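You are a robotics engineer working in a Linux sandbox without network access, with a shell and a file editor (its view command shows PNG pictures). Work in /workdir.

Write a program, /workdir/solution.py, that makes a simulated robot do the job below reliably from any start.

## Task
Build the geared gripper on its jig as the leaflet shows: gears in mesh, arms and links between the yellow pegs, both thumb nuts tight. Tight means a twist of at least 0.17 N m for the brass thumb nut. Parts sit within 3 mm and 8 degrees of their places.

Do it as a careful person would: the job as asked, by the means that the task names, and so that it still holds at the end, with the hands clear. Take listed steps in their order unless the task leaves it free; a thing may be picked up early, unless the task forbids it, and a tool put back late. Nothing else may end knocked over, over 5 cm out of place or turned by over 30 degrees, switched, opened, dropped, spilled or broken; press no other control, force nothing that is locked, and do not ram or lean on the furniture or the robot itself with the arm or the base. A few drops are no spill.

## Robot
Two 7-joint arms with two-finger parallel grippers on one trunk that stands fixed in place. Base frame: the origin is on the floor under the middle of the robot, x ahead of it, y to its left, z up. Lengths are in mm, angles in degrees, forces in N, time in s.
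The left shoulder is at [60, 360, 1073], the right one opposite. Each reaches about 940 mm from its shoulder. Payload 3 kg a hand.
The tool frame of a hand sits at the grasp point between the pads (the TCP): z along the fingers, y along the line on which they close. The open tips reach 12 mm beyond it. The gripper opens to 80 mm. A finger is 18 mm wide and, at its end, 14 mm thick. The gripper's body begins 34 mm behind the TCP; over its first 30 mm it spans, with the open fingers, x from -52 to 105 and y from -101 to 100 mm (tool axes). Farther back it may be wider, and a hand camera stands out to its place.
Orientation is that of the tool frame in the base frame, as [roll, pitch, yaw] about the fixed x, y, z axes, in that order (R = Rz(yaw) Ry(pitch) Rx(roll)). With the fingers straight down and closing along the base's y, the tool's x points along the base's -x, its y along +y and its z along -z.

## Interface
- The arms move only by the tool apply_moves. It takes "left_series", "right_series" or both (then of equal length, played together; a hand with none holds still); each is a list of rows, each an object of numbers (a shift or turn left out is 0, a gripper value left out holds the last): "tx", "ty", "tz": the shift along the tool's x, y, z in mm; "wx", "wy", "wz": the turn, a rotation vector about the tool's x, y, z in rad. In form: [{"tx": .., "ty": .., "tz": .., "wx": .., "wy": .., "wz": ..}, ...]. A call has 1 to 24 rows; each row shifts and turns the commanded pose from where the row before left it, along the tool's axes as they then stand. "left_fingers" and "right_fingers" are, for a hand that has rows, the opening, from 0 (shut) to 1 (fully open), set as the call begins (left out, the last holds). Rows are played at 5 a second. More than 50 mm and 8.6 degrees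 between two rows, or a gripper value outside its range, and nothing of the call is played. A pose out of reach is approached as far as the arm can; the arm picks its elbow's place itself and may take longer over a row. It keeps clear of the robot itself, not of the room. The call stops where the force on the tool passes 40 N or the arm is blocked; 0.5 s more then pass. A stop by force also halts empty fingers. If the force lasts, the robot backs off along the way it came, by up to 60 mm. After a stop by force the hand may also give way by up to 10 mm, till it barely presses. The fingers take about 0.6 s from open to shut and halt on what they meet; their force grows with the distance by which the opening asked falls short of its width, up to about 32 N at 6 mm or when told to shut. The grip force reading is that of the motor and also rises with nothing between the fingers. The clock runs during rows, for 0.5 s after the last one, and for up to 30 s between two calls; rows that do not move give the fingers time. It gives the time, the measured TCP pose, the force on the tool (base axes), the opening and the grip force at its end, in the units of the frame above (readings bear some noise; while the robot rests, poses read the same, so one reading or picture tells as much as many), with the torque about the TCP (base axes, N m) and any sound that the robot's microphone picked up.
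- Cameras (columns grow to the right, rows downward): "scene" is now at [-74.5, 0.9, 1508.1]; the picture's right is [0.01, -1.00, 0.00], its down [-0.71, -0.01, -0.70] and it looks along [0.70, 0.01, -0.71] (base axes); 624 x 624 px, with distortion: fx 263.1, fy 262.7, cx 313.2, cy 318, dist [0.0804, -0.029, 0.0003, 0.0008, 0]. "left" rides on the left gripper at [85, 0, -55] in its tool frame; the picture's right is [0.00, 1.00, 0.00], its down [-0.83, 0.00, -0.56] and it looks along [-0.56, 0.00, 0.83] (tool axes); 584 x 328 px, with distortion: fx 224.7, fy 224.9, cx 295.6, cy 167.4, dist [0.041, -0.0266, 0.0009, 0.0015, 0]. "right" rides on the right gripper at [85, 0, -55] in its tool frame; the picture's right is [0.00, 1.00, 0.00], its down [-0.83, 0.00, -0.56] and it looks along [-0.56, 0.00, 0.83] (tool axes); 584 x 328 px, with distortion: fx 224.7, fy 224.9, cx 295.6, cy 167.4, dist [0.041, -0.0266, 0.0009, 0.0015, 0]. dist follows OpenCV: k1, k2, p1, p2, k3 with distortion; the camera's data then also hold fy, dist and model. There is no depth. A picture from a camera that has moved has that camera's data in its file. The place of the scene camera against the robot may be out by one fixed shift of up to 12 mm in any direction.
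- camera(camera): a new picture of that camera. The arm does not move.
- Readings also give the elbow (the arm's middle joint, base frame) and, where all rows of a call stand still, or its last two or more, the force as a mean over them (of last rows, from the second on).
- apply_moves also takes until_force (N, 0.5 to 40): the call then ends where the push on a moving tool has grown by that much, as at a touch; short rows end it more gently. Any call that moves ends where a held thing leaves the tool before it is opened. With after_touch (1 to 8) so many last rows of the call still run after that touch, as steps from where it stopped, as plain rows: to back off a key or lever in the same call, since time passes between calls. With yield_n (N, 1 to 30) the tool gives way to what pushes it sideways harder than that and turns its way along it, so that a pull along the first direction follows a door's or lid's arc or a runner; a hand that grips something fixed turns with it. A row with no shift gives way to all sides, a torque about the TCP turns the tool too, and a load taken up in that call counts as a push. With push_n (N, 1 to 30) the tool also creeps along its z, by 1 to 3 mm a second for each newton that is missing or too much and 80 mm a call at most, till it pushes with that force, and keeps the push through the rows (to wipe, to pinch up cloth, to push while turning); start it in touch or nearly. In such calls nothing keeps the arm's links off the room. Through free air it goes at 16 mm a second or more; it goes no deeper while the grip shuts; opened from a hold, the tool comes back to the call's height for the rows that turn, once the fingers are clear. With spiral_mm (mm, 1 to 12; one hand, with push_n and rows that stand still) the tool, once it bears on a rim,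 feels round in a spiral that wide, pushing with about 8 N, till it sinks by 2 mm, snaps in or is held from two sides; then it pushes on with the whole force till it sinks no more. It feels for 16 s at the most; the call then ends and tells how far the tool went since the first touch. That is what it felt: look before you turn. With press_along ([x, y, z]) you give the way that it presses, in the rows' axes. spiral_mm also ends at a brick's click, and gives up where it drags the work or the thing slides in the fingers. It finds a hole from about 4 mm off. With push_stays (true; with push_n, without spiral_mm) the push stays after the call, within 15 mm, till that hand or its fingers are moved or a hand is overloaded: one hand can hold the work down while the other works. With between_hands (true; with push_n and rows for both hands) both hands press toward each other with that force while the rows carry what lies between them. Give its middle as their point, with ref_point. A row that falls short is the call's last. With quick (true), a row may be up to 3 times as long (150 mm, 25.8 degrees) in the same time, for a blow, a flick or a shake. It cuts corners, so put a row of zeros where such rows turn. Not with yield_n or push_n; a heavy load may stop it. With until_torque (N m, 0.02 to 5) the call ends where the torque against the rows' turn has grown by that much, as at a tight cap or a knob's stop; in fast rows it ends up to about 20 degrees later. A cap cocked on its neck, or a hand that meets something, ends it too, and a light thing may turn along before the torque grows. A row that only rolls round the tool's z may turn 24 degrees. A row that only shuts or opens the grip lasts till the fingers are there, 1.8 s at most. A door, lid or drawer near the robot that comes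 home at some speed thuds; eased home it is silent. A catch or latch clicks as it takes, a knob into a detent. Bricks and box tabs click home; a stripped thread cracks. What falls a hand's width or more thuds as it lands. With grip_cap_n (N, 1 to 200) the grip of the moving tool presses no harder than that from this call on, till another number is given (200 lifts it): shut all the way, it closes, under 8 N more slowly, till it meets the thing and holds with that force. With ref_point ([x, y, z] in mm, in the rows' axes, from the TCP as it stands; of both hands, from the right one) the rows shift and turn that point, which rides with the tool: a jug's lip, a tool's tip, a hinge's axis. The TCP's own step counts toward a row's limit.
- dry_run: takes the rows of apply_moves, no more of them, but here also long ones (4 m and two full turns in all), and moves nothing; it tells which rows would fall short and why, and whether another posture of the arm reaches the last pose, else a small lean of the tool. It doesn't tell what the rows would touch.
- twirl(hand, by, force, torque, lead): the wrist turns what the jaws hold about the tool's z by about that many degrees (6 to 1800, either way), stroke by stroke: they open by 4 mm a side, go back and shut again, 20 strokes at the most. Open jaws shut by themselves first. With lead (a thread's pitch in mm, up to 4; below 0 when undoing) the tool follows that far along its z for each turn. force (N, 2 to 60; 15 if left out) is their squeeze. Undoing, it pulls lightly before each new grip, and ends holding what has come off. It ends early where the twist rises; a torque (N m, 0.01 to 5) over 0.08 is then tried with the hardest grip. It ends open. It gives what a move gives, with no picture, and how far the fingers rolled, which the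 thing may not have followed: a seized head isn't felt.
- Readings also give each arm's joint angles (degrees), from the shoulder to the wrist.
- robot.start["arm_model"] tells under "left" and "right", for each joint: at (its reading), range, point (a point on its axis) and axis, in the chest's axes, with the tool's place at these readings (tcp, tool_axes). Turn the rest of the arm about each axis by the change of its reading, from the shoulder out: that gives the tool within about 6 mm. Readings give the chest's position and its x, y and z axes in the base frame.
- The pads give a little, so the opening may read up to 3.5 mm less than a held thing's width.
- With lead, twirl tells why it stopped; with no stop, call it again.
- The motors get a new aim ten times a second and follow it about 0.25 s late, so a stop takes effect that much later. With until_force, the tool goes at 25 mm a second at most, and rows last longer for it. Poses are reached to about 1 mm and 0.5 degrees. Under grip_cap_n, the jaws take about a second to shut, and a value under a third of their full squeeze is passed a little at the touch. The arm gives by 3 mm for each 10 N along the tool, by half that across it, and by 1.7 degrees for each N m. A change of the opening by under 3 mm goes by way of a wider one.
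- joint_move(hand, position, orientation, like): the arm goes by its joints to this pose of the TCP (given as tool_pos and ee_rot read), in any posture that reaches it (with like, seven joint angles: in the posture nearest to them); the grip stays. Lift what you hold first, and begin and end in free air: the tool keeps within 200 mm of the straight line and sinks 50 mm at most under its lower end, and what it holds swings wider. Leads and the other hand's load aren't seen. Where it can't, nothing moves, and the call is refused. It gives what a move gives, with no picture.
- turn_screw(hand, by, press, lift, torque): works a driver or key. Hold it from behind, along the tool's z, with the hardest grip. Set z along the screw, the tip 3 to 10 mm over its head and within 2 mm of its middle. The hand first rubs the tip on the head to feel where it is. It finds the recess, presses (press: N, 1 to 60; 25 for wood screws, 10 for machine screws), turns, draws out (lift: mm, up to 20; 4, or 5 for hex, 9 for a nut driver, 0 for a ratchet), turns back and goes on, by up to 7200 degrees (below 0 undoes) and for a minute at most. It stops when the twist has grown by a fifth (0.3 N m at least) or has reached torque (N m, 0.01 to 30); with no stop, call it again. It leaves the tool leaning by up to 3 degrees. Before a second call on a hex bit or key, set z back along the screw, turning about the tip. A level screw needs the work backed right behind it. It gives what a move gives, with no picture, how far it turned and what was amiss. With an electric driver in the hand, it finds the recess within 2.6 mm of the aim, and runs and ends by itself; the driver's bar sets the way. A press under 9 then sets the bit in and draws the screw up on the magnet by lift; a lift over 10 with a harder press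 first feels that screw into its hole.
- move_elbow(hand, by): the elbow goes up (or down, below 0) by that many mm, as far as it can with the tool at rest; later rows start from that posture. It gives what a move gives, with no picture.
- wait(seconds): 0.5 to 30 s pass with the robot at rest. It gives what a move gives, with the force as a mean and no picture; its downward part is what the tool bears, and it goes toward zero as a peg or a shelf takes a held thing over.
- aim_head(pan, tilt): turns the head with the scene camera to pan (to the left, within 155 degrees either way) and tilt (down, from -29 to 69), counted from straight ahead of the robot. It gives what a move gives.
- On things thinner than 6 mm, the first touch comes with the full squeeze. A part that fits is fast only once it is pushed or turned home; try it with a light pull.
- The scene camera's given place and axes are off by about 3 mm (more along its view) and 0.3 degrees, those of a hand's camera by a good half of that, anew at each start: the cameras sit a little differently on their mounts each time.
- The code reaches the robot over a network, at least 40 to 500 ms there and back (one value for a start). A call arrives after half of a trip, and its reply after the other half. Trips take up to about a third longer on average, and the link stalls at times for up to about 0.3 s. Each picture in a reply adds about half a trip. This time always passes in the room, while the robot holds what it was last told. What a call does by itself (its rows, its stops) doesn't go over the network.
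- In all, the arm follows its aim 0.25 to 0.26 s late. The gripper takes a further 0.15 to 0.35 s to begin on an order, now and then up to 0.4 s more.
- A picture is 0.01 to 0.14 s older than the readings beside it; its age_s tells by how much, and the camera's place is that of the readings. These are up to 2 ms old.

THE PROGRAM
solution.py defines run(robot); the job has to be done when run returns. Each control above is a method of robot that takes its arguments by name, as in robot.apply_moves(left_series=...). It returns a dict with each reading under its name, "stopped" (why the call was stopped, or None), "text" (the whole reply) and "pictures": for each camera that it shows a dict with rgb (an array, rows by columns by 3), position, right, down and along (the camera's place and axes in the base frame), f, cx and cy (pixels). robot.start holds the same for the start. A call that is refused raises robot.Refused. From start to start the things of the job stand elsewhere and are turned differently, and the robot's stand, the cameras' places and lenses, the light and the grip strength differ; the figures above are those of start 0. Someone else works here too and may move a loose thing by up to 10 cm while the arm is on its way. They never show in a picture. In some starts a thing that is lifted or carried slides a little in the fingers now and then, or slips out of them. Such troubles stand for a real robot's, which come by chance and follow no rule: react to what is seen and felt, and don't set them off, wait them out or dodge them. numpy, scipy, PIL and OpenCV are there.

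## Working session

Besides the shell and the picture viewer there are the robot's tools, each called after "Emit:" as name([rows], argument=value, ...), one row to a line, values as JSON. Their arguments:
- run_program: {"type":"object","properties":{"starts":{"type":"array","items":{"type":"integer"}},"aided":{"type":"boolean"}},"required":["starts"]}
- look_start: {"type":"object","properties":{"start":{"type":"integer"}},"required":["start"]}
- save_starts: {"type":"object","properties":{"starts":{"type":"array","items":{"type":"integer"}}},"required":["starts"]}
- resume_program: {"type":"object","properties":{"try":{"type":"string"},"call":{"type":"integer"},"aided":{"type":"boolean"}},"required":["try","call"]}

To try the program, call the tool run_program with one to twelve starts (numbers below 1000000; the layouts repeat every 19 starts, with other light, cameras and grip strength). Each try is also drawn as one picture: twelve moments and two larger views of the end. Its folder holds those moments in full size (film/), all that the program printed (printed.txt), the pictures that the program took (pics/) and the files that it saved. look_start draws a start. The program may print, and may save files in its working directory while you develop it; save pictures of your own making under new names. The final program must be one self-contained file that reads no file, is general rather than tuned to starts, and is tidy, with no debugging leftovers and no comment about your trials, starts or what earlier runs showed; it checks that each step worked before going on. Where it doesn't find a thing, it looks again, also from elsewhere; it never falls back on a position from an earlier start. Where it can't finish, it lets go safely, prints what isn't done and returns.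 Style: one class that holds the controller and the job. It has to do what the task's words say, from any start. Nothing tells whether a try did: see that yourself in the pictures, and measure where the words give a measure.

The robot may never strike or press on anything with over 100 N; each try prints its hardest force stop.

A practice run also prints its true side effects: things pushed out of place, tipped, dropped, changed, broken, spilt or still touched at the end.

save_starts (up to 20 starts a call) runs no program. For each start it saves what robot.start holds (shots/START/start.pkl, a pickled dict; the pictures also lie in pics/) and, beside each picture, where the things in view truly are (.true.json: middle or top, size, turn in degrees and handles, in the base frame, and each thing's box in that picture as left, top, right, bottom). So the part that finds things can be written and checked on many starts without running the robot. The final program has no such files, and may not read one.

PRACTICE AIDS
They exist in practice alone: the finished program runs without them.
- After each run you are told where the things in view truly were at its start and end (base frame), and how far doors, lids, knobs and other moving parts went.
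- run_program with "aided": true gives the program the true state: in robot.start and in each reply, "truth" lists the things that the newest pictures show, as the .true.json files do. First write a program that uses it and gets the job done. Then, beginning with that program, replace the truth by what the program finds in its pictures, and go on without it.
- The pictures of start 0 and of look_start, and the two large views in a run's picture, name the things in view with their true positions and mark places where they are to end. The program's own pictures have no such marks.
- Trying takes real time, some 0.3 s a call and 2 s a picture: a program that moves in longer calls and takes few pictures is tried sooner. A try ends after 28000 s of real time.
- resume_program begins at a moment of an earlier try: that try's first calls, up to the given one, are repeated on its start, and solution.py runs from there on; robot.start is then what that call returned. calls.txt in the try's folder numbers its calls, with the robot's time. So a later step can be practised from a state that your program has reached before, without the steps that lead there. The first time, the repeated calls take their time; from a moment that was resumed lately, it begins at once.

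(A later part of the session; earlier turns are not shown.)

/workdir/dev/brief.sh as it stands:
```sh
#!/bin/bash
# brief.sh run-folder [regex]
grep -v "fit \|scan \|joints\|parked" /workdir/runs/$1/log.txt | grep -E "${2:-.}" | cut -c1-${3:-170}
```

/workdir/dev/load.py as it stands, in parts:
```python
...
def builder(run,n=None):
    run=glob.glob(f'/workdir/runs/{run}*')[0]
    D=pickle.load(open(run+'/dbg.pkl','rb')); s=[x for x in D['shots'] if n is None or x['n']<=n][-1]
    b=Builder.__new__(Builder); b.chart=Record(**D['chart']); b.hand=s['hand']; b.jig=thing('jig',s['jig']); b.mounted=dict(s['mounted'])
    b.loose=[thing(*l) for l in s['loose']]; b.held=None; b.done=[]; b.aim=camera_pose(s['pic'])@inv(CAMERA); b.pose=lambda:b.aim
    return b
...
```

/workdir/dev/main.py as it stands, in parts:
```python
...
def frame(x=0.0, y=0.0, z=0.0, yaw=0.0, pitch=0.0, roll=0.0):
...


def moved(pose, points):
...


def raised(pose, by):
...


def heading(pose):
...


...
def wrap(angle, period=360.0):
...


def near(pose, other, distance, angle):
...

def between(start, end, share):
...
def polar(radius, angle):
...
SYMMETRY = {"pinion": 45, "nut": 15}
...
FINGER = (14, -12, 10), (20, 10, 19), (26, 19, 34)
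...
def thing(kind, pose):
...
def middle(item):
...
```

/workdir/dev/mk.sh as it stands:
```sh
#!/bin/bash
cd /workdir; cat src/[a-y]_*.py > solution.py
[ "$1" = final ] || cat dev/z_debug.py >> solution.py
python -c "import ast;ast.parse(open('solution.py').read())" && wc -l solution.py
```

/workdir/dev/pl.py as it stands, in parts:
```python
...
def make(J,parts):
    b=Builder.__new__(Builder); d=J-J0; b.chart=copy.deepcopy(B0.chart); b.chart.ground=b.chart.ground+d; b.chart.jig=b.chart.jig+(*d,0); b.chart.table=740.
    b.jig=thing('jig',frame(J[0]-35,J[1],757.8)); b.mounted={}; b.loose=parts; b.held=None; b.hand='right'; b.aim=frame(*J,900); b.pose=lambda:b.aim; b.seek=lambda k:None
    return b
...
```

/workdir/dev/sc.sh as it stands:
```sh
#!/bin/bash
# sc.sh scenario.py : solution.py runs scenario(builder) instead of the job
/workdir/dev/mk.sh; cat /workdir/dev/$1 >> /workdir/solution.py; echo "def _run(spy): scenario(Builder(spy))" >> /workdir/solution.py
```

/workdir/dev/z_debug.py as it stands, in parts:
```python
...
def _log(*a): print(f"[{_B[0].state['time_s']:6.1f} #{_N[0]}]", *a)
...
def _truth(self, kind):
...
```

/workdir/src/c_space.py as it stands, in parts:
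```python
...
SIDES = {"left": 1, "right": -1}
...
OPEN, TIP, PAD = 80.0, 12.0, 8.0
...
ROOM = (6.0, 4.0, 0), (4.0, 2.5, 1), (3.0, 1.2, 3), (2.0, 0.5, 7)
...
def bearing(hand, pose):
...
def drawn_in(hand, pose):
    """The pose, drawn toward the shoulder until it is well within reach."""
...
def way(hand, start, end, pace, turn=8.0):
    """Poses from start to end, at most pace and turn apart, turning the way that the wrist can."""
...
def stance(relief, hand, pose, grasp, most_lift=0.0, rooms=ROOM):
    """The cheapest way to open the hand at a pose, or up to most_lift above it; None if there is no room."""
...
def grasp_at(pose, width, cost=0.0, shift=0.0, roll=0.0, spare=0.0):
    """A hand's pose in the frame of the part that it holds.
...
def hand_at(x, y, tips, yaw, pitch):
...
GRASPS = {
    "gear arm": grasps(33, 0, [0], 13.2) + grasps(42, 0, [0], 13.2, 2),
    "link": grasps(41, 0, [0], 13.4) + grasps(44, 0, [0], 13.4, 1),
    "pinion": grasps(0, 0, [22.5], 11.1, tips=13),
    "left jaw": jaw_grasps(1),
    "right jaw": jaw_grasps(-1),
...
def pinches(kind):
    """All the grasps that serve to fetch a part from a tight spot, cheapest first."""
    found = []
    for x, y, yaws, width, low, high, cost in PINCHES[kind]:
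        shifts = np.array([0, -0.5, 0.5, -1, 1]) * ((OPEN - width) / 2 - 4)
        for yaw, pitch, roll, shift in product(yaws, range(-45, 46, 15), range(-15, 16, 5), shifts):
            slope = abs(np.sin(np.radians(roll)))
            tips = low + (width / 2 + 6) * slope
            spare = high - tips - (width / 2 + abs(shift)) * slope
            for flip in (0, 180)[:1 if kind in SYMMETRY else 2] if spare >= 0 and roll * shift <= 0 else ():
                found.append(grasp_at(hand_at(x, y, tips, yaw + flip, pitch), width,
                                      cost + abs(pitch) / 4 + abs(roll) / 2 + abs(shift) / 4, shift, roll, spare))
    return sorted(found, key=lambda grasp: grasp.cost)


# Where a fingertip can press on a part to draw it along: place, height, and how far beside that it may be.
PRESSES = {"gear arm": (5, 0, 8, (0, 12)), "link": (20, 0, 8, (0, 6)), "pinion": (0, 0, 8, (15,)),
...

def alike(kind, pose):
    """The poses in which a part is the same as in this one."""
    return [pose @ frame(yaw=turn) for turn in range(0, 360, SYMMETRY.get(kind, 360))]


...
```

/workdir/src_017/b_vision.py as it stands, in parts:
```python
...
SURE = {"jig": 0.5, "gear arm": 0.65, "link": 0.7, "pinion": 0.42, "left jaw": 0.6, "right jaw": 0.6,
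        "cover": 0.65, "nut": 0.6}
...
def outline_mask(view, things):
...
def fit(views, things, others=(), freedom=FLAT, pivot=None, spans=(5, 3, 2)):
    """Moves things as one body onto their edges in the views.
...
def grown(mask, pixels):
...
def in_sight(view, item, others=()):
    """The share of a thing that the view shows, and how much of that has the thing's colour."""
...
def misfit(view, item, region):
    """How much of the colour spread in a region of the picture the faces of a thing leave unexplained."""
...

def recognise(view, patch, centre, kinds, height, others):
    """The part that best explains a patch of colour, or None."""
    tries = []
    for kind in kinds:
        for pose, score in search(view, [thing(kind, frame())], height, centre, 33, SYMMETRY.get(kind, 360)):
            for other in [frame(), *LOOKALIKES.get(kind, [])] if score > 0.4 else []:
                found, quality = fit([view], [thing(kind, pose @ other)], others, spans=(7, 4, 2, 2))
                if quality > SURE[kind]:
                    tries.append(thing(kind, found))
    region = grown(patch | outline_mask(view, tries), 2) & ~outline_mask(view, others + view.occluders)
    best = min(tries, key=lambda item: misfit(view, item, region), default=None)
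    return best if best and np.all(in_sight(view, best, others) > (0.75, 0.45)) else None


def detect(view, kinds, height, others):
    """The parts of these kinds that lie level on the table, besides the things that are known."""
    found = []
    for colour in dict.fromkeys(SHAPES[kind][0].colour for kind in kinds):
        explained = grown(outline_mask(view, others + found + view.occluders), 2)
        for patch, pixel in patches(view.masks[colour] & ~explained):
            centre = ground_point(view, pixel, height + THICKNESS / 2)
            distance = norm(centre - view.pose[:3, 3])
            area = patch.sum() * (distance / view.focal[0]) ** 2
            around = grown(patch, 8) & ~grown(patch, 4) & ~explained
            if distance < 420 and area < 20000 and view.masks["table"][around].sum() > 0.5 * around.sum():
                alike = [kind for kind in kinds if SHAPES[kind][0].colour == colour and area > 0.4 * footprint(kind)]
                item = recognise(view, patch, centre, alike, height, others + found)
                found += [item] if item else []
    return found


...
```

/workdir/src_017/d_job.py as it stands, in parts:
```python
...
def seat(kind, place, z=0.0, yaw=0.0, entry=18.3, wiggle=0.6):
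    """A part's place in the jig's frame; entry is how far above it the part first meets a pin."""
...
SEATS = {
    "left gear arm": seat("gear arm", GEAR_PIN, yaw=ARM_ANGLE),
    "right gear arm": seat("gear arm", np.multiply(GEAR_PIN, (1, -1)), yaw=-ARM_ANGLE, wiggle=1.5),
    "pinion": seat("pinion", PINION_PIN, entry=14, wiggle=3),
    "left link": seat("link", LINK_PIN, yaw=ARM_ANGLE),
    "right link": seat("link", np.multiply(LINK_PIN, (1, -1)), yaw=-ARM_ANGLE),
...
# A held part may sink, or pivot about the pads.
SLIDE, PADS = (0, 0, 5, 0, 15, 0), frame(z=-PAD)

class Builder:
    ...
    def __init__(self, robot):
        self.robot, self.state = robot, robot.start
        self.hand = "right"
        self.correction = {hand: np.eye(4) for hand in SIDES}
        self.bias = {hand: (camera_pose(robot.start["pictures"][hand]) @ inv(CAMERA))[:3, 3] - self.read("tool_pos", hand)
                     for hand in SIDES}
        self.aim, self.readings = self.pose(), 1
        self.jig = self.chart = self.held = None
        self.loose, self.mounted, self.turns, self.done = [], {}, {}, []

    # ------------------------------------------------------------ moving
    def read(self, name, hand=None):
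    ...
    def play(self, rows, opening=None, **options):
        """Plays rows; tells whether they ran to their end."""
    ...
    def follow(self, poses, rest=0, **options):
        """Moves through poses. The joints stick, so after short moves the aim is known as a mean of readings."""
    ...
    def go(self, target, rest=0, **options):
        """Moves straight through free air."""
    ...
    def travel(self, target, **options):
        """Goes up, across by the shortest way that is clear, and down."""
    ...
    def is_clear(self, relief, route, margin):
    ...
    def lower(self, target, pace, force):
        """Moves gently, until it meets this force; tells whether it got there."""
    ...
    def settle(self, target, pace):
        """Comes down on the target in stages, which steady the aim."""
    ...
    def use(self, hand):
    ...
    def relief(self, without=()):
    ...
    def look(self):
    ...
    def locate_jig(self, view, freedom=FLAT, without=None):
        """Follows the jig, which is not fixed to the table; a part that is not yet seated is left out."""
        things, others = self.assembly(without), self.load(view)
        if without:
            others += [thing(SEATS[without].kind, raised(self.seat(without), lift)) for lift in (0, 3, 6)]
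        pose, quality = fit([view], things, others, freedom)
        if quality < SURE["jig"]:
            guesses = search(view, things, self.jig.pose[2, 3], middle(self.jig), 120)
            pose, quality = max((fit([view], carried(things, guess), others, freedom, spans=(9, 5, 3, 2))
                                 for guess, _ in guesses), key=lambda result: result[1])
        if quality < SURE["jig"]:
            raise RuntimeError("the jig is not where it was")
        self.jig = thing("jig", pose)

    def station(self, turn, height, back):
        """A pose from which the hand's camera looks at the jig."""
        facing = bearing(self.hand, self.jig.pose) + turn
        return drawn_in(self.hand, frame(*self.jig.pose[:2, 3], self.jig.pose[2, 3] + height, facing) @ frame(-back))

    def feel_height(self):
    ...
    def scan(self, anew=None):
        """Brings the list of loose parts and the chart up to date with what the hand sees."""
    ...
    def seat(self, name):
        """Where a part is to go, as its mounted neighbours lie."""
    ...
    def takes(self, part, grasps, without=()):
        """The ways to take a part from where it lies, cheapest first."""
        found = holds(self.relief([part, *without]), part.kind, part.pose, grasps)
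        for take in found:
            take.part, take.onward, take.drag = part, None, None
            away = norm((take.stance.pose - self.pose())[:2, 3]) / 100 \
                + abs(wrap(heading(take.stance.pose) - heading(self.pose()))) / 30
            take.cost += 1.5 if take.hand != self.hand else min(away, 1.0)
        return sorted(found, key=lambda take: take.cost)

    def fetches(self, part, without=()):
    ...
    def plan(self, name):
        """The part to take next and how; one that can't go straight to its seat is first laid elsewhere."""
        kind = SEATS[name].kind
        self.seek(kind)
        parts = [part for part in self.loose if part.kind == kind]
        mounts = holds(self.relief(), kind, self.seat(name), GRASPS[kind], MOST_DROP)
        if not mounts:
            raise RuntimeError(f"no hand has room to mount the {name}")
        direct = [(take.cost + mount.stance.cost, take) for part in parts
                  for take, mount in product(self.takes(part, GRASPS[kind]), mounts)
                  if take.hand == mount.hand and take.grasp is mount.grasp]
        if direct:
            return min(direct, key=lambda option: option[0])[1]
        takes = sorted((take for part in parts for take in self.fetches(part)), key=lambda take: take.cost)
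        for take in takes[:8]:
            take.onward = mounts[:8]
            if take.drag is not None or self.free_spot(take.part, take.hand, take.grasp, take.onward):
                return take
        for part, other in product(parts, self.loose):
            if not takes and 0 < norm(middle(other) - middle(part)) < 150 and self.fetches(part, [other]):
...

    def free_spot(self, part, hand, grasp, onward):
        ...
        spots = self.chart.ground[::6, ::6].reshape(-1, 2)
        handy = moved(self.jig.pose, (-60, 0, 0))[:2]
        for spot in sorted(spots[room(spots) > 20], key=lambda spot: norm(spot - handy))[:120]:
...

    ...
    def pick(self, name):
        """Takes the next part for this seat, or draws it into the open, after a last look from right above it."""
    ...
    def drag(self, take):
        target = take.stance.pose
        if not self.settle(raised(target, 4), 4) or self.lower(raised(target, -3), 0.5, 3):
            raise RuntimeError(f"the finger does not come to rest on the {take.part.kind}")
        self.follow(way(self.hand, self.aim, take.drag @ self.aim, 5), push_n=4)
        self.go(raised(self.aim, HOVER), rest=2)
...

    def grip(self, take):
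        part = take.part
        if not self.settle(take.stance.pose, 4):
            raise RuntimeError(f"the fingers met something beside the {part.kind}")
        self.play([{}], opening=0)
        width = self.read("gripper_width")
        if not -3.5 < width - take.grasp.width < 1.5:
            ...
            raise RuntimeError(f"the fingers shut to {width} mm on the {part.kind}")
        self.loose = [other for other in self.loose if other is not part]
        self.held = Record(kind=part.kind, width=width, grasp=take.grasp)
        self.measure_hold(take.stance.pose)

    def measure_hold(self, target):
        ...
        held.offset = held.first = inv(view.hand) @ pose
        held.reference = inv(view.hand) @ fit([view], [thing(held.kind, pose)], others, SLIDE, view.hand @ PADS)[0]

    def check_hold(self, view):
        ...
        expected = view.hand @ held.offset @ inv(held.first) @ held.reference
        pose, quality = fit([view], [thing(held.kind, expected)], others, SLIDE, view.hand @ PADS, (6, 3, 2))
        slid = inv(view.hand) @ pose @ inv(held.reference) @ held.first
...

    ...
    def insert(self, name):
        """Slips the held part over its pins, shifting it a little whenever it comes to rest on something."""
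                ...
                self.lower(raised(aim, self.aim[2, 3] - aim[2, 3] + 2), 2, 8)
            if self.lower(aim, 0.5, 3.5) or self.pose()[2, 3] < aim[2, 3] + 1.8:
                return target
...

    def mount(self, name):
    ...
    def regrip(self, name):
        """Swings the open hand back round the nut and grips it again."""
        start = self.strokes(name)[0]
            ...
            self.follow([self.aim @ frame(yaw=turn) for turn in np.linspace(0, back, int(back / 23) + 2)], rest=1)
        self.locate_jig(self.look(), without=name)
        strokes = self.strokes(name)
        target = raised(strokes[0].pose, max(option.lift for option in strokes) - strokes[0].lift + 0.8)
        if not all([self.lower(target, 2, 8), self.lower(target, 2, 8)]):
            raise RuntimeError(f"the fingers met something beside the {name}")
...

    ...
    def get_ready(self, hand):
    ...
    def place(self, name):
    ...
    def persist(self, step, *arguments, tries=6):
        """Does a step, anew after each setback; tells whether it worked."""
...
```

Emit:
run_program(starts=[5], aided=true)

```text
start 5: the program ran to its end; ended at 117 s after 80 calls; force stops 1, the hardest at 40 N; side effects: none; picture: runs/020_start5/film.png
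truly, at the start (base frame, mm): gear arm middle [588.0, 123.0, 750.0], turned 8.0 degrees; straight link middle [599.0, -107.0, 750.0], turned -16.0 degrees; left jaw middle [722.0, -181.0, 751.0], turned -87.0 degrees; gear arm middle [708.0, 241.0, 750.0], turned -27.0 degrees; straight link middle [576.0, -178.0, 750.0], turned 6.0 degrees; right jaw middle [722.0, -287.0, 751.0], turned -98.0 degrees; drive pinion middle [637.0, -264.0, 753.0], turned 57.0 degrees; cover plate middle [728.0, 144.0, 744.0], turned -97.0 degrees; brass thumb nut middle [629.0, 270.0, 747.0], turned 95.0 degrees; brass thumb nut middle [839.0, 243.0, 747.0], turned -106.0 degrees; blue plug middle [692.0, 369.0, 746.0], turned -90.0 degrees; blue lead middle [603.0, 395.0, 743.0]; blue plug middle [692.0, 421.0, 746.0], turned -90.0 degrees; ink pad middle [600.0, -450.0, 808.0], turned -90.0 degrees; red plug middle [690.0, 499.0, 746.0], turned -90.0 degrees; red lead middle [604.0, 525.0, 743.0]
truly, at the end (base frame, mm): gear arm middle [588.0, 123.0, 750.0], turned 8.0 degrees; straight link middle [599.0, -107.0, 750.0], turned -16.0 degrees; left jaw middle [722.0, -181.0, 751.0], turned -87.0 degrees; gear arm middle [708.0, 241.0, 750.0], turned -27.0 degrees; straight link middle [576.0, -178.0, 750.0], turned 6.0 degrees; right jaw middle [722.0, -287.0, 751.0], turned -98.0 degrees; drive pinion middle [637.0, -264.0, 753.0], turned 57.0 degrees; cover plate middle [728.0, 144.0, 744.0], turned -97.0 degrees; brass thumb nut middle [628.0, 271.0, 750.0], turned 106.0 degrees; brass thumb nut middle [839.0, 243.0, 747.0], turned -106.0 degrees; ink pad middle [600.0, -450.0, 808.0], turned -90.0 degrees; blue plug middle [692.0, 369.0, 746.0], turned -90.0 degrees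; blue plug middle [692.0, 421.0, 746.0], turned -90.0 degrees; test card middle [580.0, -620.0, 800.0], turned -85.0 degrees; red plug middle [690.0, 499.0, 746.0], turned -90.0 degrees; blue lead middle [603.0, 395.0, 743.0]
Traceback (most recent call last):
  File "solution.py", line 1501, in run
    try: _run(_Spy(robot))
         ~~~~^^^^^^^^^^^^^
  File "solution.py", line 1525, in _run
    def _run(spy): scenario(Builder(spy))
                   ~~~~~~~~^^^^^^^^^^^^^^
  File "solution.py", line 1515, in scenario
    b.travel(raised(top(x,y),55),opening=OPEN); b.scan(anew=nut()); x,y,_=nut().pose[:3,3]; T=top(x,y)
    ~~~~~~~~^^^^^^^^^^^^^^^^^^^^^^^^^^^^^^^^^^
  File "solution.py", line 1449, in new
    try: r = old(self, *a, **k)
             ~~~^^^^^^^^^^^^^^^
  File "solution.py", line 887, in travel
    self.go(target, rest=2, **options)
    ~~~~~~~^^^^^^^^^^^^^^^^^^^^^^^^^^^
  File "solution.py", line 869, in go
    raise RuntimeError(f"the {self.hand} hand was stopped: {self.state['stopped']}")
RuntimeError: the left hand was stopped: None
```

```bash
cd /workdir && dev/brief.sh 020_start5 . 220
```

```text
[   2.0 #2]    reply None ['right hand out of reach, approached as far as the arm can: row 1'] [419.0, -468.6, 1000.1] F [0.5, -0.6, -0.9] T [0.03, 0.03, 0.02]
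[   4.8 #4]    reply None ['left hand out of reach, approached as far as the arm can: row 1'] [420.1, 471.1, 1000.0] F [-0.8, -0.3, 0.0] T [-0.01, -0.02, 0.0]
[   6.4 #6]    reply None ['right hand out of reach, approached as far as the arm can: row 1'] [420.1, -470.5, 999.9] F [0.0, 0.3, -0.6] T [-0.01, 0.02, 0.02]
[  15.4 #13]    reply TOUCH [] [612.6, 36.6, 770.5] F [0.9, -0.3, -0.5] T [0.0, 0.02, 0.02]
[  20.6 #14] jig [632.29, -11.92, 757.86, -0.12, 0.0, 0.0]
[  32.1 #24] cal left [0.12, -0.21, -1.66, -0.04, 0.21, -0.36] jig [631.82, -11.23, 757.86, 0.04, 0.0, 0.0]
[  53.7 #38] try 0 0 (np.float64(628.1859705658098), np.float64(269.3047841274804)) [([629.0, 270.0, 747.0], 95.0, 0), ([839.0, 243.0, 747.0], -106.0, 0)]
[  60.9 #44]    reply TOUCH [] [628.1, 222.8, 767.1] F [-0.3, -1.5, 0.2] T [0.01, 0.0, -0.01]
[  66.2 #45] 4 (0, -10) [-0.1 -0.1  5.2] [628.21, 211.75, 766.46, -0.1, -0.4, 0.4]
[  68.5 #46] 8 (0, -10) [-1.4  1.7  9.1] [629.11, 202.95, 765.96, 0.1, -0.4, 0.8]
[  70.9 #47] 8 (0, 10) [-0.4 -3.   8.1] [628.81, 210.15, 766.26, -0.1, -0.4, 0.6]
[  73.3 #48] 12 (0, -10) [ 0.3  1.3 12.6] [629.51, 202.25, 765.76, 0.0, -0.6, 0.9]
[  75.8 #51] after [([630.0, 251.0, 747.0], 95.0, 0), ([839.0, 243.0, 747.0], -106.0, 0)]
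[  79.4 #54] try 4 5 (np.float64(630.2553290770588), np.float64(250.64632833426322)) [([630.0, 251.0, 747.0], 95.0, 0), ([839.0, 243.0, 747.0], -106.0, 0)]
[  86.7 #60]    reply TOUCH [] [630.5, 303.4, 763.8] F [0.3, 0.1, 0.9] T [0.0, -0.01, -0.01]
[  90.5 #61] [-0.8 -0.9  4.2]
[  91.8 #63] after [([630.0, 277.0, 747.0], 96.0, 0), ([839.0, 243.0, 747.0], -106.0, 0)]
[  95.0 #65] try 6 5 (np.float64(630.0634861155893), np.float64(276.1839090719637)) [([630.0, 277.0, 747.0], 96.0, 0), ([839.0, 243.0, 747.0], -106.0, 0)]
[ 102.7 #71]    reply TOUCH [] [630.1, 222.6, 763.4] F [-0.5, -0.3, 1.1] T [0.06, -0.02, -0.02]
[ 107.1 #72] [-0.1 -0.9  0.6]
[ 108.5 #74] after [([628.0, 271.0, 750.0], 106.0, 40), ([839.0, 243.0, 747.0], -106.0, 0)]
[ 115.2 #79]    reply stopped in row 3 (left hand): the force on the tool passed its limit at 40 N (the readings are from after the stop); the commanded pose is now the measured one ['stops so far: 1, the hardest at 40 N
[ 116.2 #80]    reply None ['stops so far: 1, the hardest at 40 N'] [839.1, 295.7, 947.7] F [-0.8, -0.2, 0.5] T [0.05, -0.04, 0.02]
[ 117.0 #80] cpu 19.165949915
```

```bash
cd /workdir && grep -n -B4 -A3 "left the tool" runs/01[0-7]*/log.txt | grep -v "fit " | cut -c1-250 | sed 's/runs\///; s/\/log.txt//' | head -60; ls runs | grep -E "^01[0-7]" | tr '\n' ' '
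```

```text
013_start0-203-[ 500.2 #285] plan cover cover right grasp [-12.08, 0.0, 15.36, 0.0, -10.0, 0.0] at [759.72, 64.97, 755.66, 1.68, -10.0, 0.0] cost 3.4 open 71.2 direct
013_start0-206-[ 513.6 #293] held cover 57.6 [9.26, -0.05, -17.23, 0.06, 9.93, -0.03] ref [9.4, -0.05, -17.33, 0.06, 9.72, -0.03]
013_start0:207:[ 516.0 #295]    reply stopped in row 9 (right hand): the held thing left the tool; the commanded pose is now the measured one [] [669.0, -59.1, 815.4] F [0.3, 0.2, -0.6] T [0.02, 0.01, -0.02]
013_start0-208-cover: the cover slipped out of the fingers
013_start0-209-[ 518.9 #295] RECOVER
013_start0-210-[ 521.5 #298] scan right nut(788,147,-14) nut(751,197,-7)
--
015_start2-188-[ 437.9 #249] held right jaw 12.0 [-71.75, -27.35, -22.48, -0.59, -0.03, 0.22] ref [-71.68, -27.35, -22.39, -0.59, 0.5, 0.22]
015_start2-189-[ 437.9 #249] put down
015_start2:190:[ 440.3 #251]    reply stopped in row 7 (right hand): the held thing left the tool; the commanded pose is now the measured one [] [632.2, -46.6, 815.9] F [-0.3, 0.8, 0.8] T [-0.07, -0.04, 0.01]
015_start2-191-right jaw: the right jaw slipped out of the fingers
015_start2-192-[ 442.4 #251] RECOVER
015_start2-193-[ 442.4 #251] release [631.67, -46.77, 815.85, 22.3, 0.1, -0.2] F [-0.3  0.8  0.8] w 0.0
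--
017_start9-301-[ 623.3 #411] plan cover cover left grasp [-22.0, 0.0, 14.5, 0.0, 0.0, 0.0] at [689.58, 155.71, 754.24, 5.73, 0.0, 0.0] cost 5.0 open 65.2 direct
017_start9-304-[ 632.7 #418] held cover 57.9 [23.02, -0.06, -14.76, 0.01, -0.06, -0.04] ref [23.04, -0.06, -14.77, 0.01, -0.27, -0.04]
017_start9:305:[ 632.7 #419]    reply stopped in row 3 (left hand): the held thing left the tool; the commanded pose is now the measured one [] [687.5, 156.9, 814.0] F [-0.7, -0.2, -0.4] T [-0.01, 0.01, 0.01]
017_start9-306-the cover slipped out of the fingers
017_start9-307-[ 635.4 #419] RECOVER
017_start9-308-[ 635.4 #419] release [687.96, 157.35, 813.54, 5.6, -0.1, -0.0] F [-0.7 -0.2 -0.4] w 0.0
010_start0 011_start0 012_start0 013_start0 013_start2 014_start2 015_start2 015_start6 015_start9 016_start2 017_start12 017_start13 017_start4 017_start5 017_start7 017_start9 
```

```bash
cd /workdir && for r in 017_start7 017_start9; do echo == $r; awk '/plan front nut/{f=1} f' runs/$r/log.txt | grep -E "turn|release|locate_jig|over" | grep -v "^$" | cut -c1-150 | awk 'NR<34'; done
```

```text
== 017_start7
[ 622.7 #332]    fit locate_jig jig q 0.75 [-0.59, 0.0, 0.0, 0.12, 0.0, 0.0]
[ 629.7 #337] over front nut err [-0.4  -0.92] lift 6.2 open 31.0
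[ 644.5 #341] turn 0.72 z 798.9 F [-1.3 -1.4  0.7] T [ 0.05 -0.04 -0.01]
[ 644.5 #341] release [702.1, -10.73, 798.9, 164.8, 0.0, -0.1] F [-1.3 -1.4  0.7] w 23.6
[ 649.4 #344]    fit locate_jig jig q 0.68 [-0.83, 0.26, -0.0, -0.08, 0.0, 0.0]
[ 664.5 #349] turn 1.45 z 794.2 F [0.5 2.4 0.8] T [-0.24  0.08 -0.03]
[ 664.5 #349] release [701.4, -10.23, 794.2, 164.9, 0.2, -0.1] F [0.5 2.4 0.8] w 23.8
[ 669.7 #352]    fit locate_jig jig q 0.71 [-0.91, 0.05, -0.0, -0.02, 0.0, 0.0]
[ 684.5 #357] turn 2.17 z 794.4 F [ 7.1 -1.3  0.7] T [ 0.04 -0.01 -0.02]
[ 684.5 #357] release [701.7, -10.33, 794.4, 164.6, 0.3, -0.1] F [ 7.1 -1.3  0.7] w 23.9
[ 689.8 #360]    fit locate_jig jig q 0.68 [0.04, 0.51, 0.0, -0.02, 0.0, 0.0]
[ 704.5 #365] turn 2.89 z 793.9 F [-0.9 -0.3 -0.7] T [-0.03  0.04  0.01]
[ 704.5 #365] release [700.9, -10.13, 793.9, 164.7, 0.2, 0.1] F [-0.9 -0.3 -0.7] w 23.7
[ 709.6 #368]    fit locate_jig jig q 0.67 [-0.43, 0.06, -0.0, 0.02, 0.0, 0.0]
[ 724.4 #373] turn 3.61 z 793.3 F [ 3.1  0.3 -0.4] T [0.01 0.   0.02]
[ 724.4 #373] release [700.3, -9.83, 793.3, 164.7, 0.1, -0.2] F [ 3.1  0.3 -0.4] w 24.2
[ 729.4 #376]    fit locate_jig jig q 0.73 [-1.37, 0.52, -0.0, -0.06, 0.0, 0.0]
[ 744.1 #381] turn 4.34 z 793.5 F [ 4.  -1.6  0.2] T [-0.03  0.01 -0.04]
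[ 744.1 #381] release [699.2, -9.23, 793.5, 164.6, 0.5, 0.0] F [ 4.  -1.6  0.2] w 23.8
[ 749.8 #384]    fit locate_jig jig q 0.71 [-1.22, 0.46, 0.0, -0.04, 0.0, 0.0]
[ 764.9 #389] turn 5.06 z 793.8 F [ 6.8 -0.8 -0.2] T [-0.02  0.01 -0.01]
[ 764.9 #389] release [698.5, -8.93, 793.8, 164.8, 0.0, -0.1] F [ 6.8 -0.8 -0.2] w 23.5
[ 770.2 #392]    fit locate_jig jig q 0.73 [-0.54, 0.34, 0.0, 0.1, 0.0, 0.0]
[ 785.2 #397] turn 5.78 z 793.1 F [ 7.6 -2.1 -1.3] T [0.01 0.   0.01]
[ 785.2 #397] release [698.3, -8.93, 793.1, 164.7, 0.2, -0.1] F [ 7.6 -2.1 -1.3] w 23.9
[ 790.5 #400]    fit locate_jig jig q 0.69 [-0.36, 0.27, 0.0, -0.05, 0.0, 0.0]
[ 798.5 #404] turn 6.00 z 794.0 F [ 0.   0.2 -0.7] T [ 0.01 -0.01 -0.09]
[ 799.5 #405] turn 6.01 z 794.0 F [ 0.6 -0.5 -0.3] T [0.03 0.01 0.07]
[ 800.6 #406] turn 6.02 z 794.0 F [ 0.2 -0.8  0.6] T [-0.02  0.01  0.09]
[ 801.6 #407] turn 6.03 z 794.0 F [-0.7  0.   0.2] T [-0.05  0.01  0.15]
[ 802.6 #408] turn 6.04 z 794.0 F [ 1.1 -0.1  0.1] T [ 0.01 -0.01  0.17]
[ 803.7 #409] turn 6.05 z 794.0 F [-0.1 -0.2 -0.3] T [ 0.05 -0.03  0.04]
[ 804.7 #410] turn 6.06 z 794.0 F [ 1.3  0.5 -0.3] T [-0.05  0.03  0.17]
== 017_start9
[ 690.1 #459]    fit locate_jig jig q 0.64 [-0.72, -0.24, 0.0, -0.14, 0.0, 0.0]
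[ 695.1 #464] over front nut err [0.62 0.5 ] lift 6.2 open 31.0
[ 709.2 #468] turn 0.72 z 798.2 F [3.2 0.2 1.5] T [-0.03 -0.02  0.01]
[ 709.2 #468] release [653.46, 40.25, 798.24, 166.5, 0.1, 0.0] F [3.2 0.2 1.5] w 23.7
[ 714.0 #471]    fit locate_jig jig q 0.53 [0.23, 0.41, 0.0, -0.07, 0.0, 0.0]
[ 727.2 #476] turn 1.45 z 793.7 F [-0.2  0.6 -0.3] T [-0.03  0.02 -0.04]
[ 727.2 #476] release [653.26, 40.45, 793.74, 166.5, -0.3, -0.2] F [-0.2  0.6 -0.3] w 24.2
[ 731.5 #479]    fit locate_jig jig q 0.56 [0.03, 0.05, 0.0, -0.02, 0.0, 0.0]
[ 744.7 #484] turn 2.17 z 793.6 F [0.6 0.  0.8] T [0.01 0.01 0.02]
[ 744.7 #484] release [652.26, 40.95, 793.64, 166.7, 0.1, -0.3] F [0.6 0.  0.8] w 24.1
[ 749.3 #487]    fit locate_jig jig q 0.54 [-0.93, 0.31, 0.0, -0.03, 0.0, 0.0]
[ 762.9 #492] turn 2.89 z 792.8 F [-0.6 -1.4  0.6] T [-0.01 -0.02  0.01]
[ 762.9 #492] release [651.56, 41.15, 792.84, 166.5, 0.0, -0.1] F [-0.6 -1.4  0.6] w 23.9
[ 768.0 #495]    fit locate_jig jig q 0.60 [-0.47, 0.22, 0.0, 0.05, 0.0, 0.0]
[ 782.3 #500] turn 3.61 z 793.1 F [ 0.3 -0.5 -2.8] T [-0.03  0.   -0.01]
[ 782.3 #500] release [650.66, 41.35, 793.14, 166.8, 0.1, -0.1] F [ 0.3 -0.5 -2.8] w 24.2
[ 787.7 #503]    fit locate_jig jig q 0.56 [-0.79, 0.45, 0.0, 0.01, 0.0, 0.0]
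[ 800.6 #508] turn 4.33 z 793.0 F [ 4.1 -1.6 -0.4] T [-0.02 -0.05  0.04]
[ 800.6 #508] release [650.96, 41.45, 793.04, 166.6, 0.3, 0.0] F [ 4.1 -1.6 -0.4] w 24.1
[ 805.4 #511]    fit locate_jig jig q 0.57 [-0.6, 0.29, 0.0, -0.09, 0.0, 0.0]
[ 818.4 #516] turn 5.06 z 793.2 F [ 0.9 -3.3 -0.3] T [-0.01 -0.08 -0.02]
[ 818.4 #516] release [650.16, 41.75, 793.24, 166.4, -0.2, -0.3] F [ 0.9 -3.3 -0.3] w 23.9
[ 822.7 #519]    fit locate_jig jig q 0.53 [-0.13, 0.12, 0.0, -0.11, 0.0, 0.0]
[ 836.3 #524] turn 5.78 z 793.3 F [ 0.6  0.1 -3. ] T [ 0.   -0.01  0.01]
[ 836.3 #524] release [649.76, 41.85, 793.34, 166.4, -0.1, 0.0] F [ 0.6  0.1 -3. ] w 24.0
[ 841.7 #527]    fit locate_jig jig q 0.56 [-0.71, 0.44, 0.0, 0.04, 0.0, 0.0]
[ 849.2 #531] turn 6.02 z 794.2 F [ 0.5 -1.5  0. ] T [ 0.02 -0.04 -0.08]
[ 849.9 #532] turn 6.03 z 794.2 F [0.5 0.5 0.5] T [-0.03  0.    0.09]
[ 850.7 #533] turn 6.04 z 794.2 F [-0.8  0.5  0.4] T [0.05 0.   0.17]
[ 851.5 #534] turn 6.05 z 794.2 F [-0.4 -1.4  1.1] T [-0.02 -0.03  0.13]
[ 852.2 #535] turn 6.06 z 794.2 F [0.1 1.  0.5] T [0.04 0.02 0.2 ]
[ 852.9 #536] turn 6.07 z 794.2 F [ 0.5 -1.2  0. ] T [ 0.05 -0.02  0.2 ]
[ 853.7 #537] turn 6.07 z 794.2 F [-0.6  0.2 -0.3] T [ 0.   -0.03  0.16]
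```

```bash
cd /workdir && python - <<'E'
def sub(p,pairs):
    s=open(p).read()
    for a,b in pairs:
        assert s.count(a)==1,(s.count(a),a)
        s=s.replace(a,b)
    open(p,'w').write(s)
open('/workdir/dev/sub.py','w').write('''def sub(p,pairs):
    p='/workdir/src/'+p if '/' not in p else p
    s=open(p).read()
    for a,b in pairs:
        assert s.count(a)==1,(s.count(a),a)
        s=s.replace(a,b)
    open(p,'w').write(s)
''')
s=open('/workdir/src/c_space.py').read()
i=s.index('# Where a fingertip can press'); j=s.index('def alike')
s=s[:i]+'''# Where a fingertip can press on a part to draw it along: place, height, how far beside the place it
# may rest, and by how much it may come down short of that and feel its way there.
PRESSES = {"gear arm": (5, 0, 8, (0, 12), [0]), "link": (20, 0, 8, (0, 6), [0]), "pinion": (0, 0, 8, [15], [0]),
           "left jaw": (34, -11, 8, (0, 6), [0]), "right jaw": (34, 11, 8, (0, 6), [0]),
           "cover": (0, 0, 8, (0, 20), [0]), "nut": (0, 0, 15, [0], (0, 3, 6, 9))}


@lru_cache(maxsize=None)
def presses(kind):
    """Poses of the wide open hand that have one fingertip on the part, cheapest first."""
    x, y, top, asides, shorts = PRESSES[kind]
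    found = []
    for yaw, pitch, roll, aside, short, side in product(range(0, SYMMETRY.get(kind, 360), 7), range(-30, 31, 15),
                                                        (0, 5)[:1 + (top > 10)], asides, shorts, (1, -1)):
        tip = hand_at(x, y, top - 1, yaw, pitch) @ frame(-5 * np.sign(pitch), side * aside, -TIP)
        pose = tip @ frame(roll=-side * roll) @ frame(0, side * (OPEN + FINGER[0][0]) / 2, TIP)
        found.append(grasp_at(pose, OPEN, (abs(pitch) + roll + aside) / 4 + short))
        found[-1].skew = inv(pose) @ frame(*polar(side * short, yaw + 90)) @ pose
    return sorted(found, key=lambda grasp: grasp.cost)


'''+s[j:]
open('/workdir/src/c_space.py','w').write(s)
sub('/workdir/src/c_space.py',[
("""        shifts = np.array([0, -0.5, 0.5, -1, 1]) * ((OPEN - width) / 2 - 4)
        for yaw, pitch, roll, shift in product(yaws, range(-45, 46, 15), range(-15, 16, 5), shifts):
            slope = abs(np.sin(np.radians(roll)))
""","""        shifts = np.array([0, -0.5, 0.5, -1, 1]) * ((OPEN - width) / 2 - 4)
        for yaw, pitch, roll, shift in product(yaws, range(-45, 46, 15), range(-15, 16, 5), shifts):
            slope = abs(np.sin(np.radians(roll)))
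            lever = abs(polar(1, yaw) @ (middle(thing(kind, frame()))[:2] - (x, y)))
            price = cost + abs(pitch) / 4 + abs(roll) / 2 + abs(shift) * (0.25 + lever / 100)
"""),
("""                found.append(grasp_at(hand_at(x, y, tips, yaw + flip, pitch), width,
                                      cost + abs(pitch) / 4 + abs(roll) / 2 + abs(shift) / 4, shift, roll, spare))
""","""                found.append(grasp_at(hand_at(x, y, tips, yaw + flip, pitch), width, price, shift, roll, spare))
"""),
])
sub('/workdir/src/d_job.py',[
("""        if not self.settle(raised(target, 4), 4) or self.lower(raised(target, -3), 0.5, 3):
            raise RuntimeError(f"the finger does not come to rest on the {take.part.kind}")
""","""        if not self.settle(raised(target, 4), 4):
            raise RuntimeError(f"the fingers met something beside the {take.part.kind}")
        if not self.lower(self.aim @ inv(take.grasp.skew), 0.4, 2.5):
            self.go(between(self.aim, raised(target, 4), 0.2))
        if self.lower(raised(self.aim, -7), 0.5, 3):
            raise RuntimeError(f"the finger does not come to rest on the {take.part.kind}")
"""),
("""        if not self.settle(take.stance.pose, 4):
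            raise RuntimeError(f"the fingers met something beside the {part.kind}")
        self.play([{}], opening=0)
""","""        self.misses.append(take.stance.pose)
        if not self.settle(take.stance.pose, 4):
            raise RuntimeError(f"the fingers met something beside the {part.kind}")
        self.play([{}], opening=0)
"""),
("""        self.loose = [other for other in self.loose if other is not part]
        self.held = Record(""","""        self.misses.pop()
        self.loose = [other for other in self.loose if other is not part]
        self.held = Record("""),
("""            take.cost += 1.5 if take.hand != self.hand else min(away, 1.0)
""","""            take.cost += 1.5 if take.hand != self.hand else min(away, 1.0)
            take.cost += 6 * sum(near(take.stance.pose, miss, 6, 8) for miss in self.misses)
"""),
("""                  if take.hand == mount.hand and take.grasp is mount.grasp]
""","""                  if take.hand == mount.hand and take.grasp is mount.grasp and take.stance.cost < ROOM[-1][2]]
"""),
("""        self.loose, self.mounted, self.turns, self.done = [], {}, {}, []
""","""        self.loose, self.mounted, self.turns, self.misses, self.done = [], {}, {}, [], []
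        self.trim = {hand: np.zeros(3) for hand in SIDES}
"""),
("""        held.reference = inv(view.hand) @ fit([view], [thing(held.kind, pose)], others, SLIDE, view.hand @ PADS)[0]
""","""        held.play = SINK if held.kind == "pinion" else SLIDE
        held.reference = inv(view.hand) @ fit([view], [thing(held.kind, pose)], others, held.play, view.hand @ PADS)[0]
"""),
("others, SLIDE, view.hand @ PADS, (6, 3, 2))","others, held.play, view.hand @ PADS, (6, 3, 2))"),
("SLIDE, PADS = (0, 0, 5, 0, 15, 0), frame(z=-PAD)","SINK, SLIDE, PADS = (0, 0, 5, 0, 0, 0), (0, 0, 5, 0, 15, 0), frame(z=-PAD)"),
("or self.pose()[2, 3] < aim[2, 3] + 1.8:","or self.pose()[2, 3] < aim[2, 3] + max(1.8, 3.2 - target.lift):"),
("""        if quality > SURE[item.kind] and in_sight(view, item, others)[0] > 0.5 \\
                and norm(off[:2, 3]) < 2.5 and abs(wrap(heading(off), SYMMETRY.get(item.kind, 360))) < 7:
""","""        askew = abs(wrap(heading(off), SYMMETRY.get(item.kind, 360))) > (7.5 if item.kind in SYMMETRY else 3)
        if quality > SURE[item.kind] and in_sight(view, item, others)[0] > 0.5 and norm(off[:2, 3]) < 2.2 and not askew:
"""),
("""        self.locate_jig(self.look(), without=name)
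        strokes = self.strokes(name)
        target = raised(strokes[0].pose, max(option.lift for option in strokes) - strokes[0].lift + 0.8)
""","""        before = self.seat(name)
        self.locate_jig(self.look(), without=name)
        creep, trim = (self.seat(name) - before)[:3, 3], self.trim[self.hand]
        trim[:] = np.clip(trim - 0.5 * creep * (norm(creep) < 3), -1.2, 1.2)
        strokes = self.strokes(name)
        target = raised(frame(*trim) @ strokes[0].pose, max(option.lift for option in strokes) - strokes[0].lift + 0.8)
"""),
('''"""Swings the open hand back round the nut and grips it again."""''','''"""Swings the open hand back round the nut and grips it again, trimmed so as not to shove the jig."""'''),
("""        if quality < SURE["jig"]:
            raise RuntimeError("the jig is not where it was")
""","""        if quality < SURE["jig"] * (0.7 if near(pose, self.jig.pose, 2.5, 1) else 1):
            raise RuntimeError("the jig is not where it was")
"""),
("handy = moved(self.jig.pose, (-60, 0, 0))[:2]","handy = moved(self.jig.pose, (-20, 0, 0))[:2]"),
])
sub('/workdir/src/b_vision.py',[
("""    region = grown(patch | outline_mask(view, tries), 2) & ~outline_mask(view, others + view.occluders)
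    best = min(tries, key=lambda item: misfit(view, item, region), default=None)
    return best if best and np.all(in_sight(view, best, others) > (0.75, 0.45)) else None
""","""    explained = outline_mask(view, others + view.occluders)
    region = grown(patch | outline_mask(view, tries), 2) & ~explained
    best = min(tries, key=lambda item: misfit(view, item, region), default=None)
    if best and np.all(in_sight(view, best, others) > (0.75, 0.45)):
        return best if on_table(view, outline_mask(view, [best]), explained) else None
    return None
"""),
("""            around = grown(patch, 8) & ~grown(patch, 4) & ~explained
            if distance < 420 and area < 20000 and view.masks["table"][around].sum() > 0.5 * around.sum():
""","""            if distance < 420 and area < 20000 and on_table(view, patch, explained):
"""),
("""def recognise(view""",'''def on_table(view, patch, explained):
    around = grown(patch, 8) & ~grown(patch, 4) & ~explained
    return view.masks["table"][around].sum() > 0.5 * around.sum()


def recognise(view'''),
])
E
sed -i 's/b.loose=parts; b.held=None;/b.loose=parts; b.held=None; b.misses=[];/' dev/pl.py; sed -i 's/b.held=None; b.done=\[\];/b.held=None; b.done=[]; b.misses=[];/' dev/load.py
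cd dev; python pl.py; grep -l "link(8[0-9][0-9]" ../runs/017*/log.txt
```

```text
0 [717. -60.] r3 l5 r2 r2 r2 r1 r7 l5 l1s29 l2s29
1 [667.  40.] r3 l4 l1 l2 r2 r1 r6{right jaw w13 o28 p0 r-10}>r1 l5 l1s29 l4{nut w25 o60 p0 r0}>l1s29
2 [667.  40.] r3 l4 r4 r2 r2 r2 r1{right jaw w13 o25 p0 r0}>r1 l2 l1s29 l4s29
3 [717. -60.] r3 r3 r6{pinion w12 o20 p-15 r-0}>r1 r2 r3 r1 r4{right jaw w13 o26 p0 r-5}>r1 l2 l1s29 l1s29
4 [767.  90.] l4 l1{gear arm w13 o25 p0 r0}>l3 r4 l2 l4{link w13 o19 p0 r0}>l5 r2{left jaw w13 o25 p0 r0}>l2 r5{right jaw w22 o34 p15 r-0}>l2 l8 l1s29 l10{nut w80 o80 p0 r0}DRAG[-101.  -27.]l1s29
5 [667. -10.] r3 l2{gear arm w45 o57 p0 r0}>l3 r5 r2 r2 r1 r9{right jaw w22 o56 p0 r5}>r1 l2 l1s29 l31{nut w80 o80 p15 r-5}DRAG[-110.    0.]l1s29
6 [667. -10.] r3 l4 l1 l2 r5{link w13 o55 p0 r0}>l2 r2 r1{right jaw w13 o25 p0 r0}>r1 l2 l1s29 l2s29
7 [717. -10.] r3 l4 l1 l2 r2 r10{left jaw w80 o80 p0 r0}DRAG[14. 53.]r1 r1{right jaw w15 o27 p0 r0}>l2 l4 l1s29 l11{nut w25 o54 p15 r0}>l1s29
8 [667. -10.] r3 l4 l1 l2 l2 r2{left jaw w13 o25 p0 r0}>l2 r3{right jaw w22 o30 p0 r0}>r1 l4 l1s29 l1s29
9 [667.  40.] r3 l4 r12{pinion w12 o80 p0 r5}>r1 r2 r8{link w13 o17 p0 r0}>r2 r4{left jaw w22 o35 p0 r-5}>r1 r1{right jaw w22 o34 p0 r0}>r1 l6 l1s29 l7{nut w25 o80 p0 r0}>l1s29
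10 [717. -60.] r3 l5 r4 r2 r2 l2 r6 r4 l2s29 l1s29
11 [717. -10.] l4 l3 l1 l2 r5{link w13 o55 p0 r0}>r2 r1 r8 l4 l1s29 l1s29
12 [667. -10.] r3 l4 r4{right jaw w13 o19 p0 r0}>r13{pinion w80 o80 p0 r0}DRAG[-70.   0.]r0 r2 r2 l2 r6 l2 l1s29 l1s29
13 [717. -60.] r3 l5 r2{pinion w12 o24 p0 r0}>r1 r2 r2 r1 r1{right jaw w13 o25 p0 r0}>r1 l11{cover w59 o80 p-15 r0}>l1 l1s29 l7{nut w25 o80 p0 r0}>l1s29
14 [667. -60.] r3 r3 l8 r2 r2 r1 r7 l2 l1s29 l7{nut w25 o37 p-15 r0}>l1s29
15 [667. -10.] r3 l4 l1 l2 l2 l1 r2{right jaw w13 o25 p0 r0}>r1 l2 l1s29 l1s29
16 [667. -60.] r3 r3 r8 r2 r2 r1 r5{right jaw w13 o25 p-15 r0}>r1 r2 l2s29 l4{nut w25 o37 p-15 r0}>l1s29
17 [667. -60.] r3 r3 r1 r2 r2 r1{left jaw w13 o25 p0 r0}>r1 r7 r1 l2s29 l1s29
18 [667. -10.] r3 l4 l1 l2 l2 r2{left jaw w13 o25 p0 r0}>l2 l6{right jaw w22 o36 p0 r10}>l1 l1 l1s29 l6{nut w25 o33 p15 r-0}>l1s29
../runs/017_start12/log.txt
../runs/017_start4/log.txt
../runs/017_start5/log.txt
../runs/017_start9/log.txt
```

```bash
cd /workdir && python - <<'E'
import sys; sys.path.insert(0,'dev')
from sub import sub
sub('d_job.py',[
('''    def station(self, turn, height, back):
        """A pose from which the hand's camera looks at the jig."""
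        facing = bearing(self.hand, self.jig.pose) + turn
        return drawn_in(self.hand, frame(*self.jig.pose[:2, 3], self.jig.pose[2, 3] + height, facing) @ frame(-back))
''','''    def station(self, turn, height, back, place=None):
        """A pose from which the hand's camera looks at a place on the table, or at the jig."""
        centre = frame(*(self.jig.pose[:2, 3] if place is None else place[:2]), self.jig.pose[2, 3] + height)
        return drawn_in(self.hand, centre @ frame(yaw=bearing(self.hand, centre) + turn) @ frame(-back))
'''),
])
E
cat > dev/sc2.py <<'E'
def _drop(b,name,rng):
    """carries the held part toward its seat and lets it fall on the way"""
    held=b.held; start=b.pose()
    goal=frame(*b.seat(name)[:3,3],0)@frame(yaw=heading(b.seat(name)))@inv(held.offset)
    goal=frame(*goal[:2,3],b.chart.table+70,heading(start)); top=raised(start,b.chart.table+70-start[2,3])
    if not b.is_clear(b.relief(),[top,goal],1): top,goal=raised(top,25),raised(goal,25)
    if not b.is_clear(b.relief(),[top,goal],1): goal=frame(-50)@goal
    b.go(top); poses=way(b.hand,top,goal,25); k=int(rng.integers(len(poses)//3,len(poses)))
    if k: b.follow(poses[:k+1])
    spot=middle(thing(held.kind,b.pose()@held.offset)); b.held=None
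    more=poses[k:k+3]
    b.follow(more if len(more)>1 else more*2,opening=held.width+7)
    return spot
def scenario(b):
    rng=np.random.default_rng(int(abs(b.read('tool_pos')).sum()*10)); b.use('left')
    for h in SIDES: b.get_ready(h)
    names=list(SEATS); k=int(rng.choice([0,3,5,7,8]))
    for n in names[:k]: b.place(n)
    lost=set(); t0=b.state['time_s']
    for rnd in range(4):
      for n in names[k:][::-1]:
        kind=SEATS[n].kind
        if n in lost or not any(p.kind==kind for p in b.loose) or b.state['time_s']>t0+900: continue
        try:
            seat=b.seat; b.seat=lambda name:b.jig.pose@SEATS[name].pose
            parts=[p for p in b.loose if p.kind==kind]
            b.plan=lambda name:min([t for p in b.loose if p.kind==kind for t in b.takes(p,GRASPS[kind])[:1] or b.takes(p,pinches(kind))[:1]],key=lambda t:t.cost)
            b.pick(n); count=sum(p.kind==kind for p in b.loose)
            spot=_drop(b,n,rng); first=_N[0]
            b.go(raised(b.aim,40),opening=OPEN,rest=2); b.scan()
            flat=sum(p.kind==kind for p in b.loose)>count
            if not flat:
                for where in ((0,92,10),(-60,80,45),(60,80,45)):
                    st=next(p for p in [b.station(where[0],where[1]+d,where[2]+d,spot) for d in (0,20,40,60,80,100)] if b.is_clear(b.relief(),[p,p],3))
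                    b.travel(st); b.scan()
                flat=sum(p.kind==kind for p in b.loose)>count
            _log('DROP',kind,first,_N[0],'spot',spot.round().tolist(),'jig',(spot-middle(b.jig))[:2].round().tolist(),'flat' if flat else 'STRAY',sorted(_truth(b,kind),key=lambda t:norm(np.array(t[0][:2])-spot[:2]))[:1])
        except (RuntimeError,ValueError,StopIteration) as e:
            _log('ERR',n,repr(e)); lost.add(n); b.persist(b.recover,tries=1)
E
dev/sc.sh sc2.py
```

```text
1530 solution.py
```

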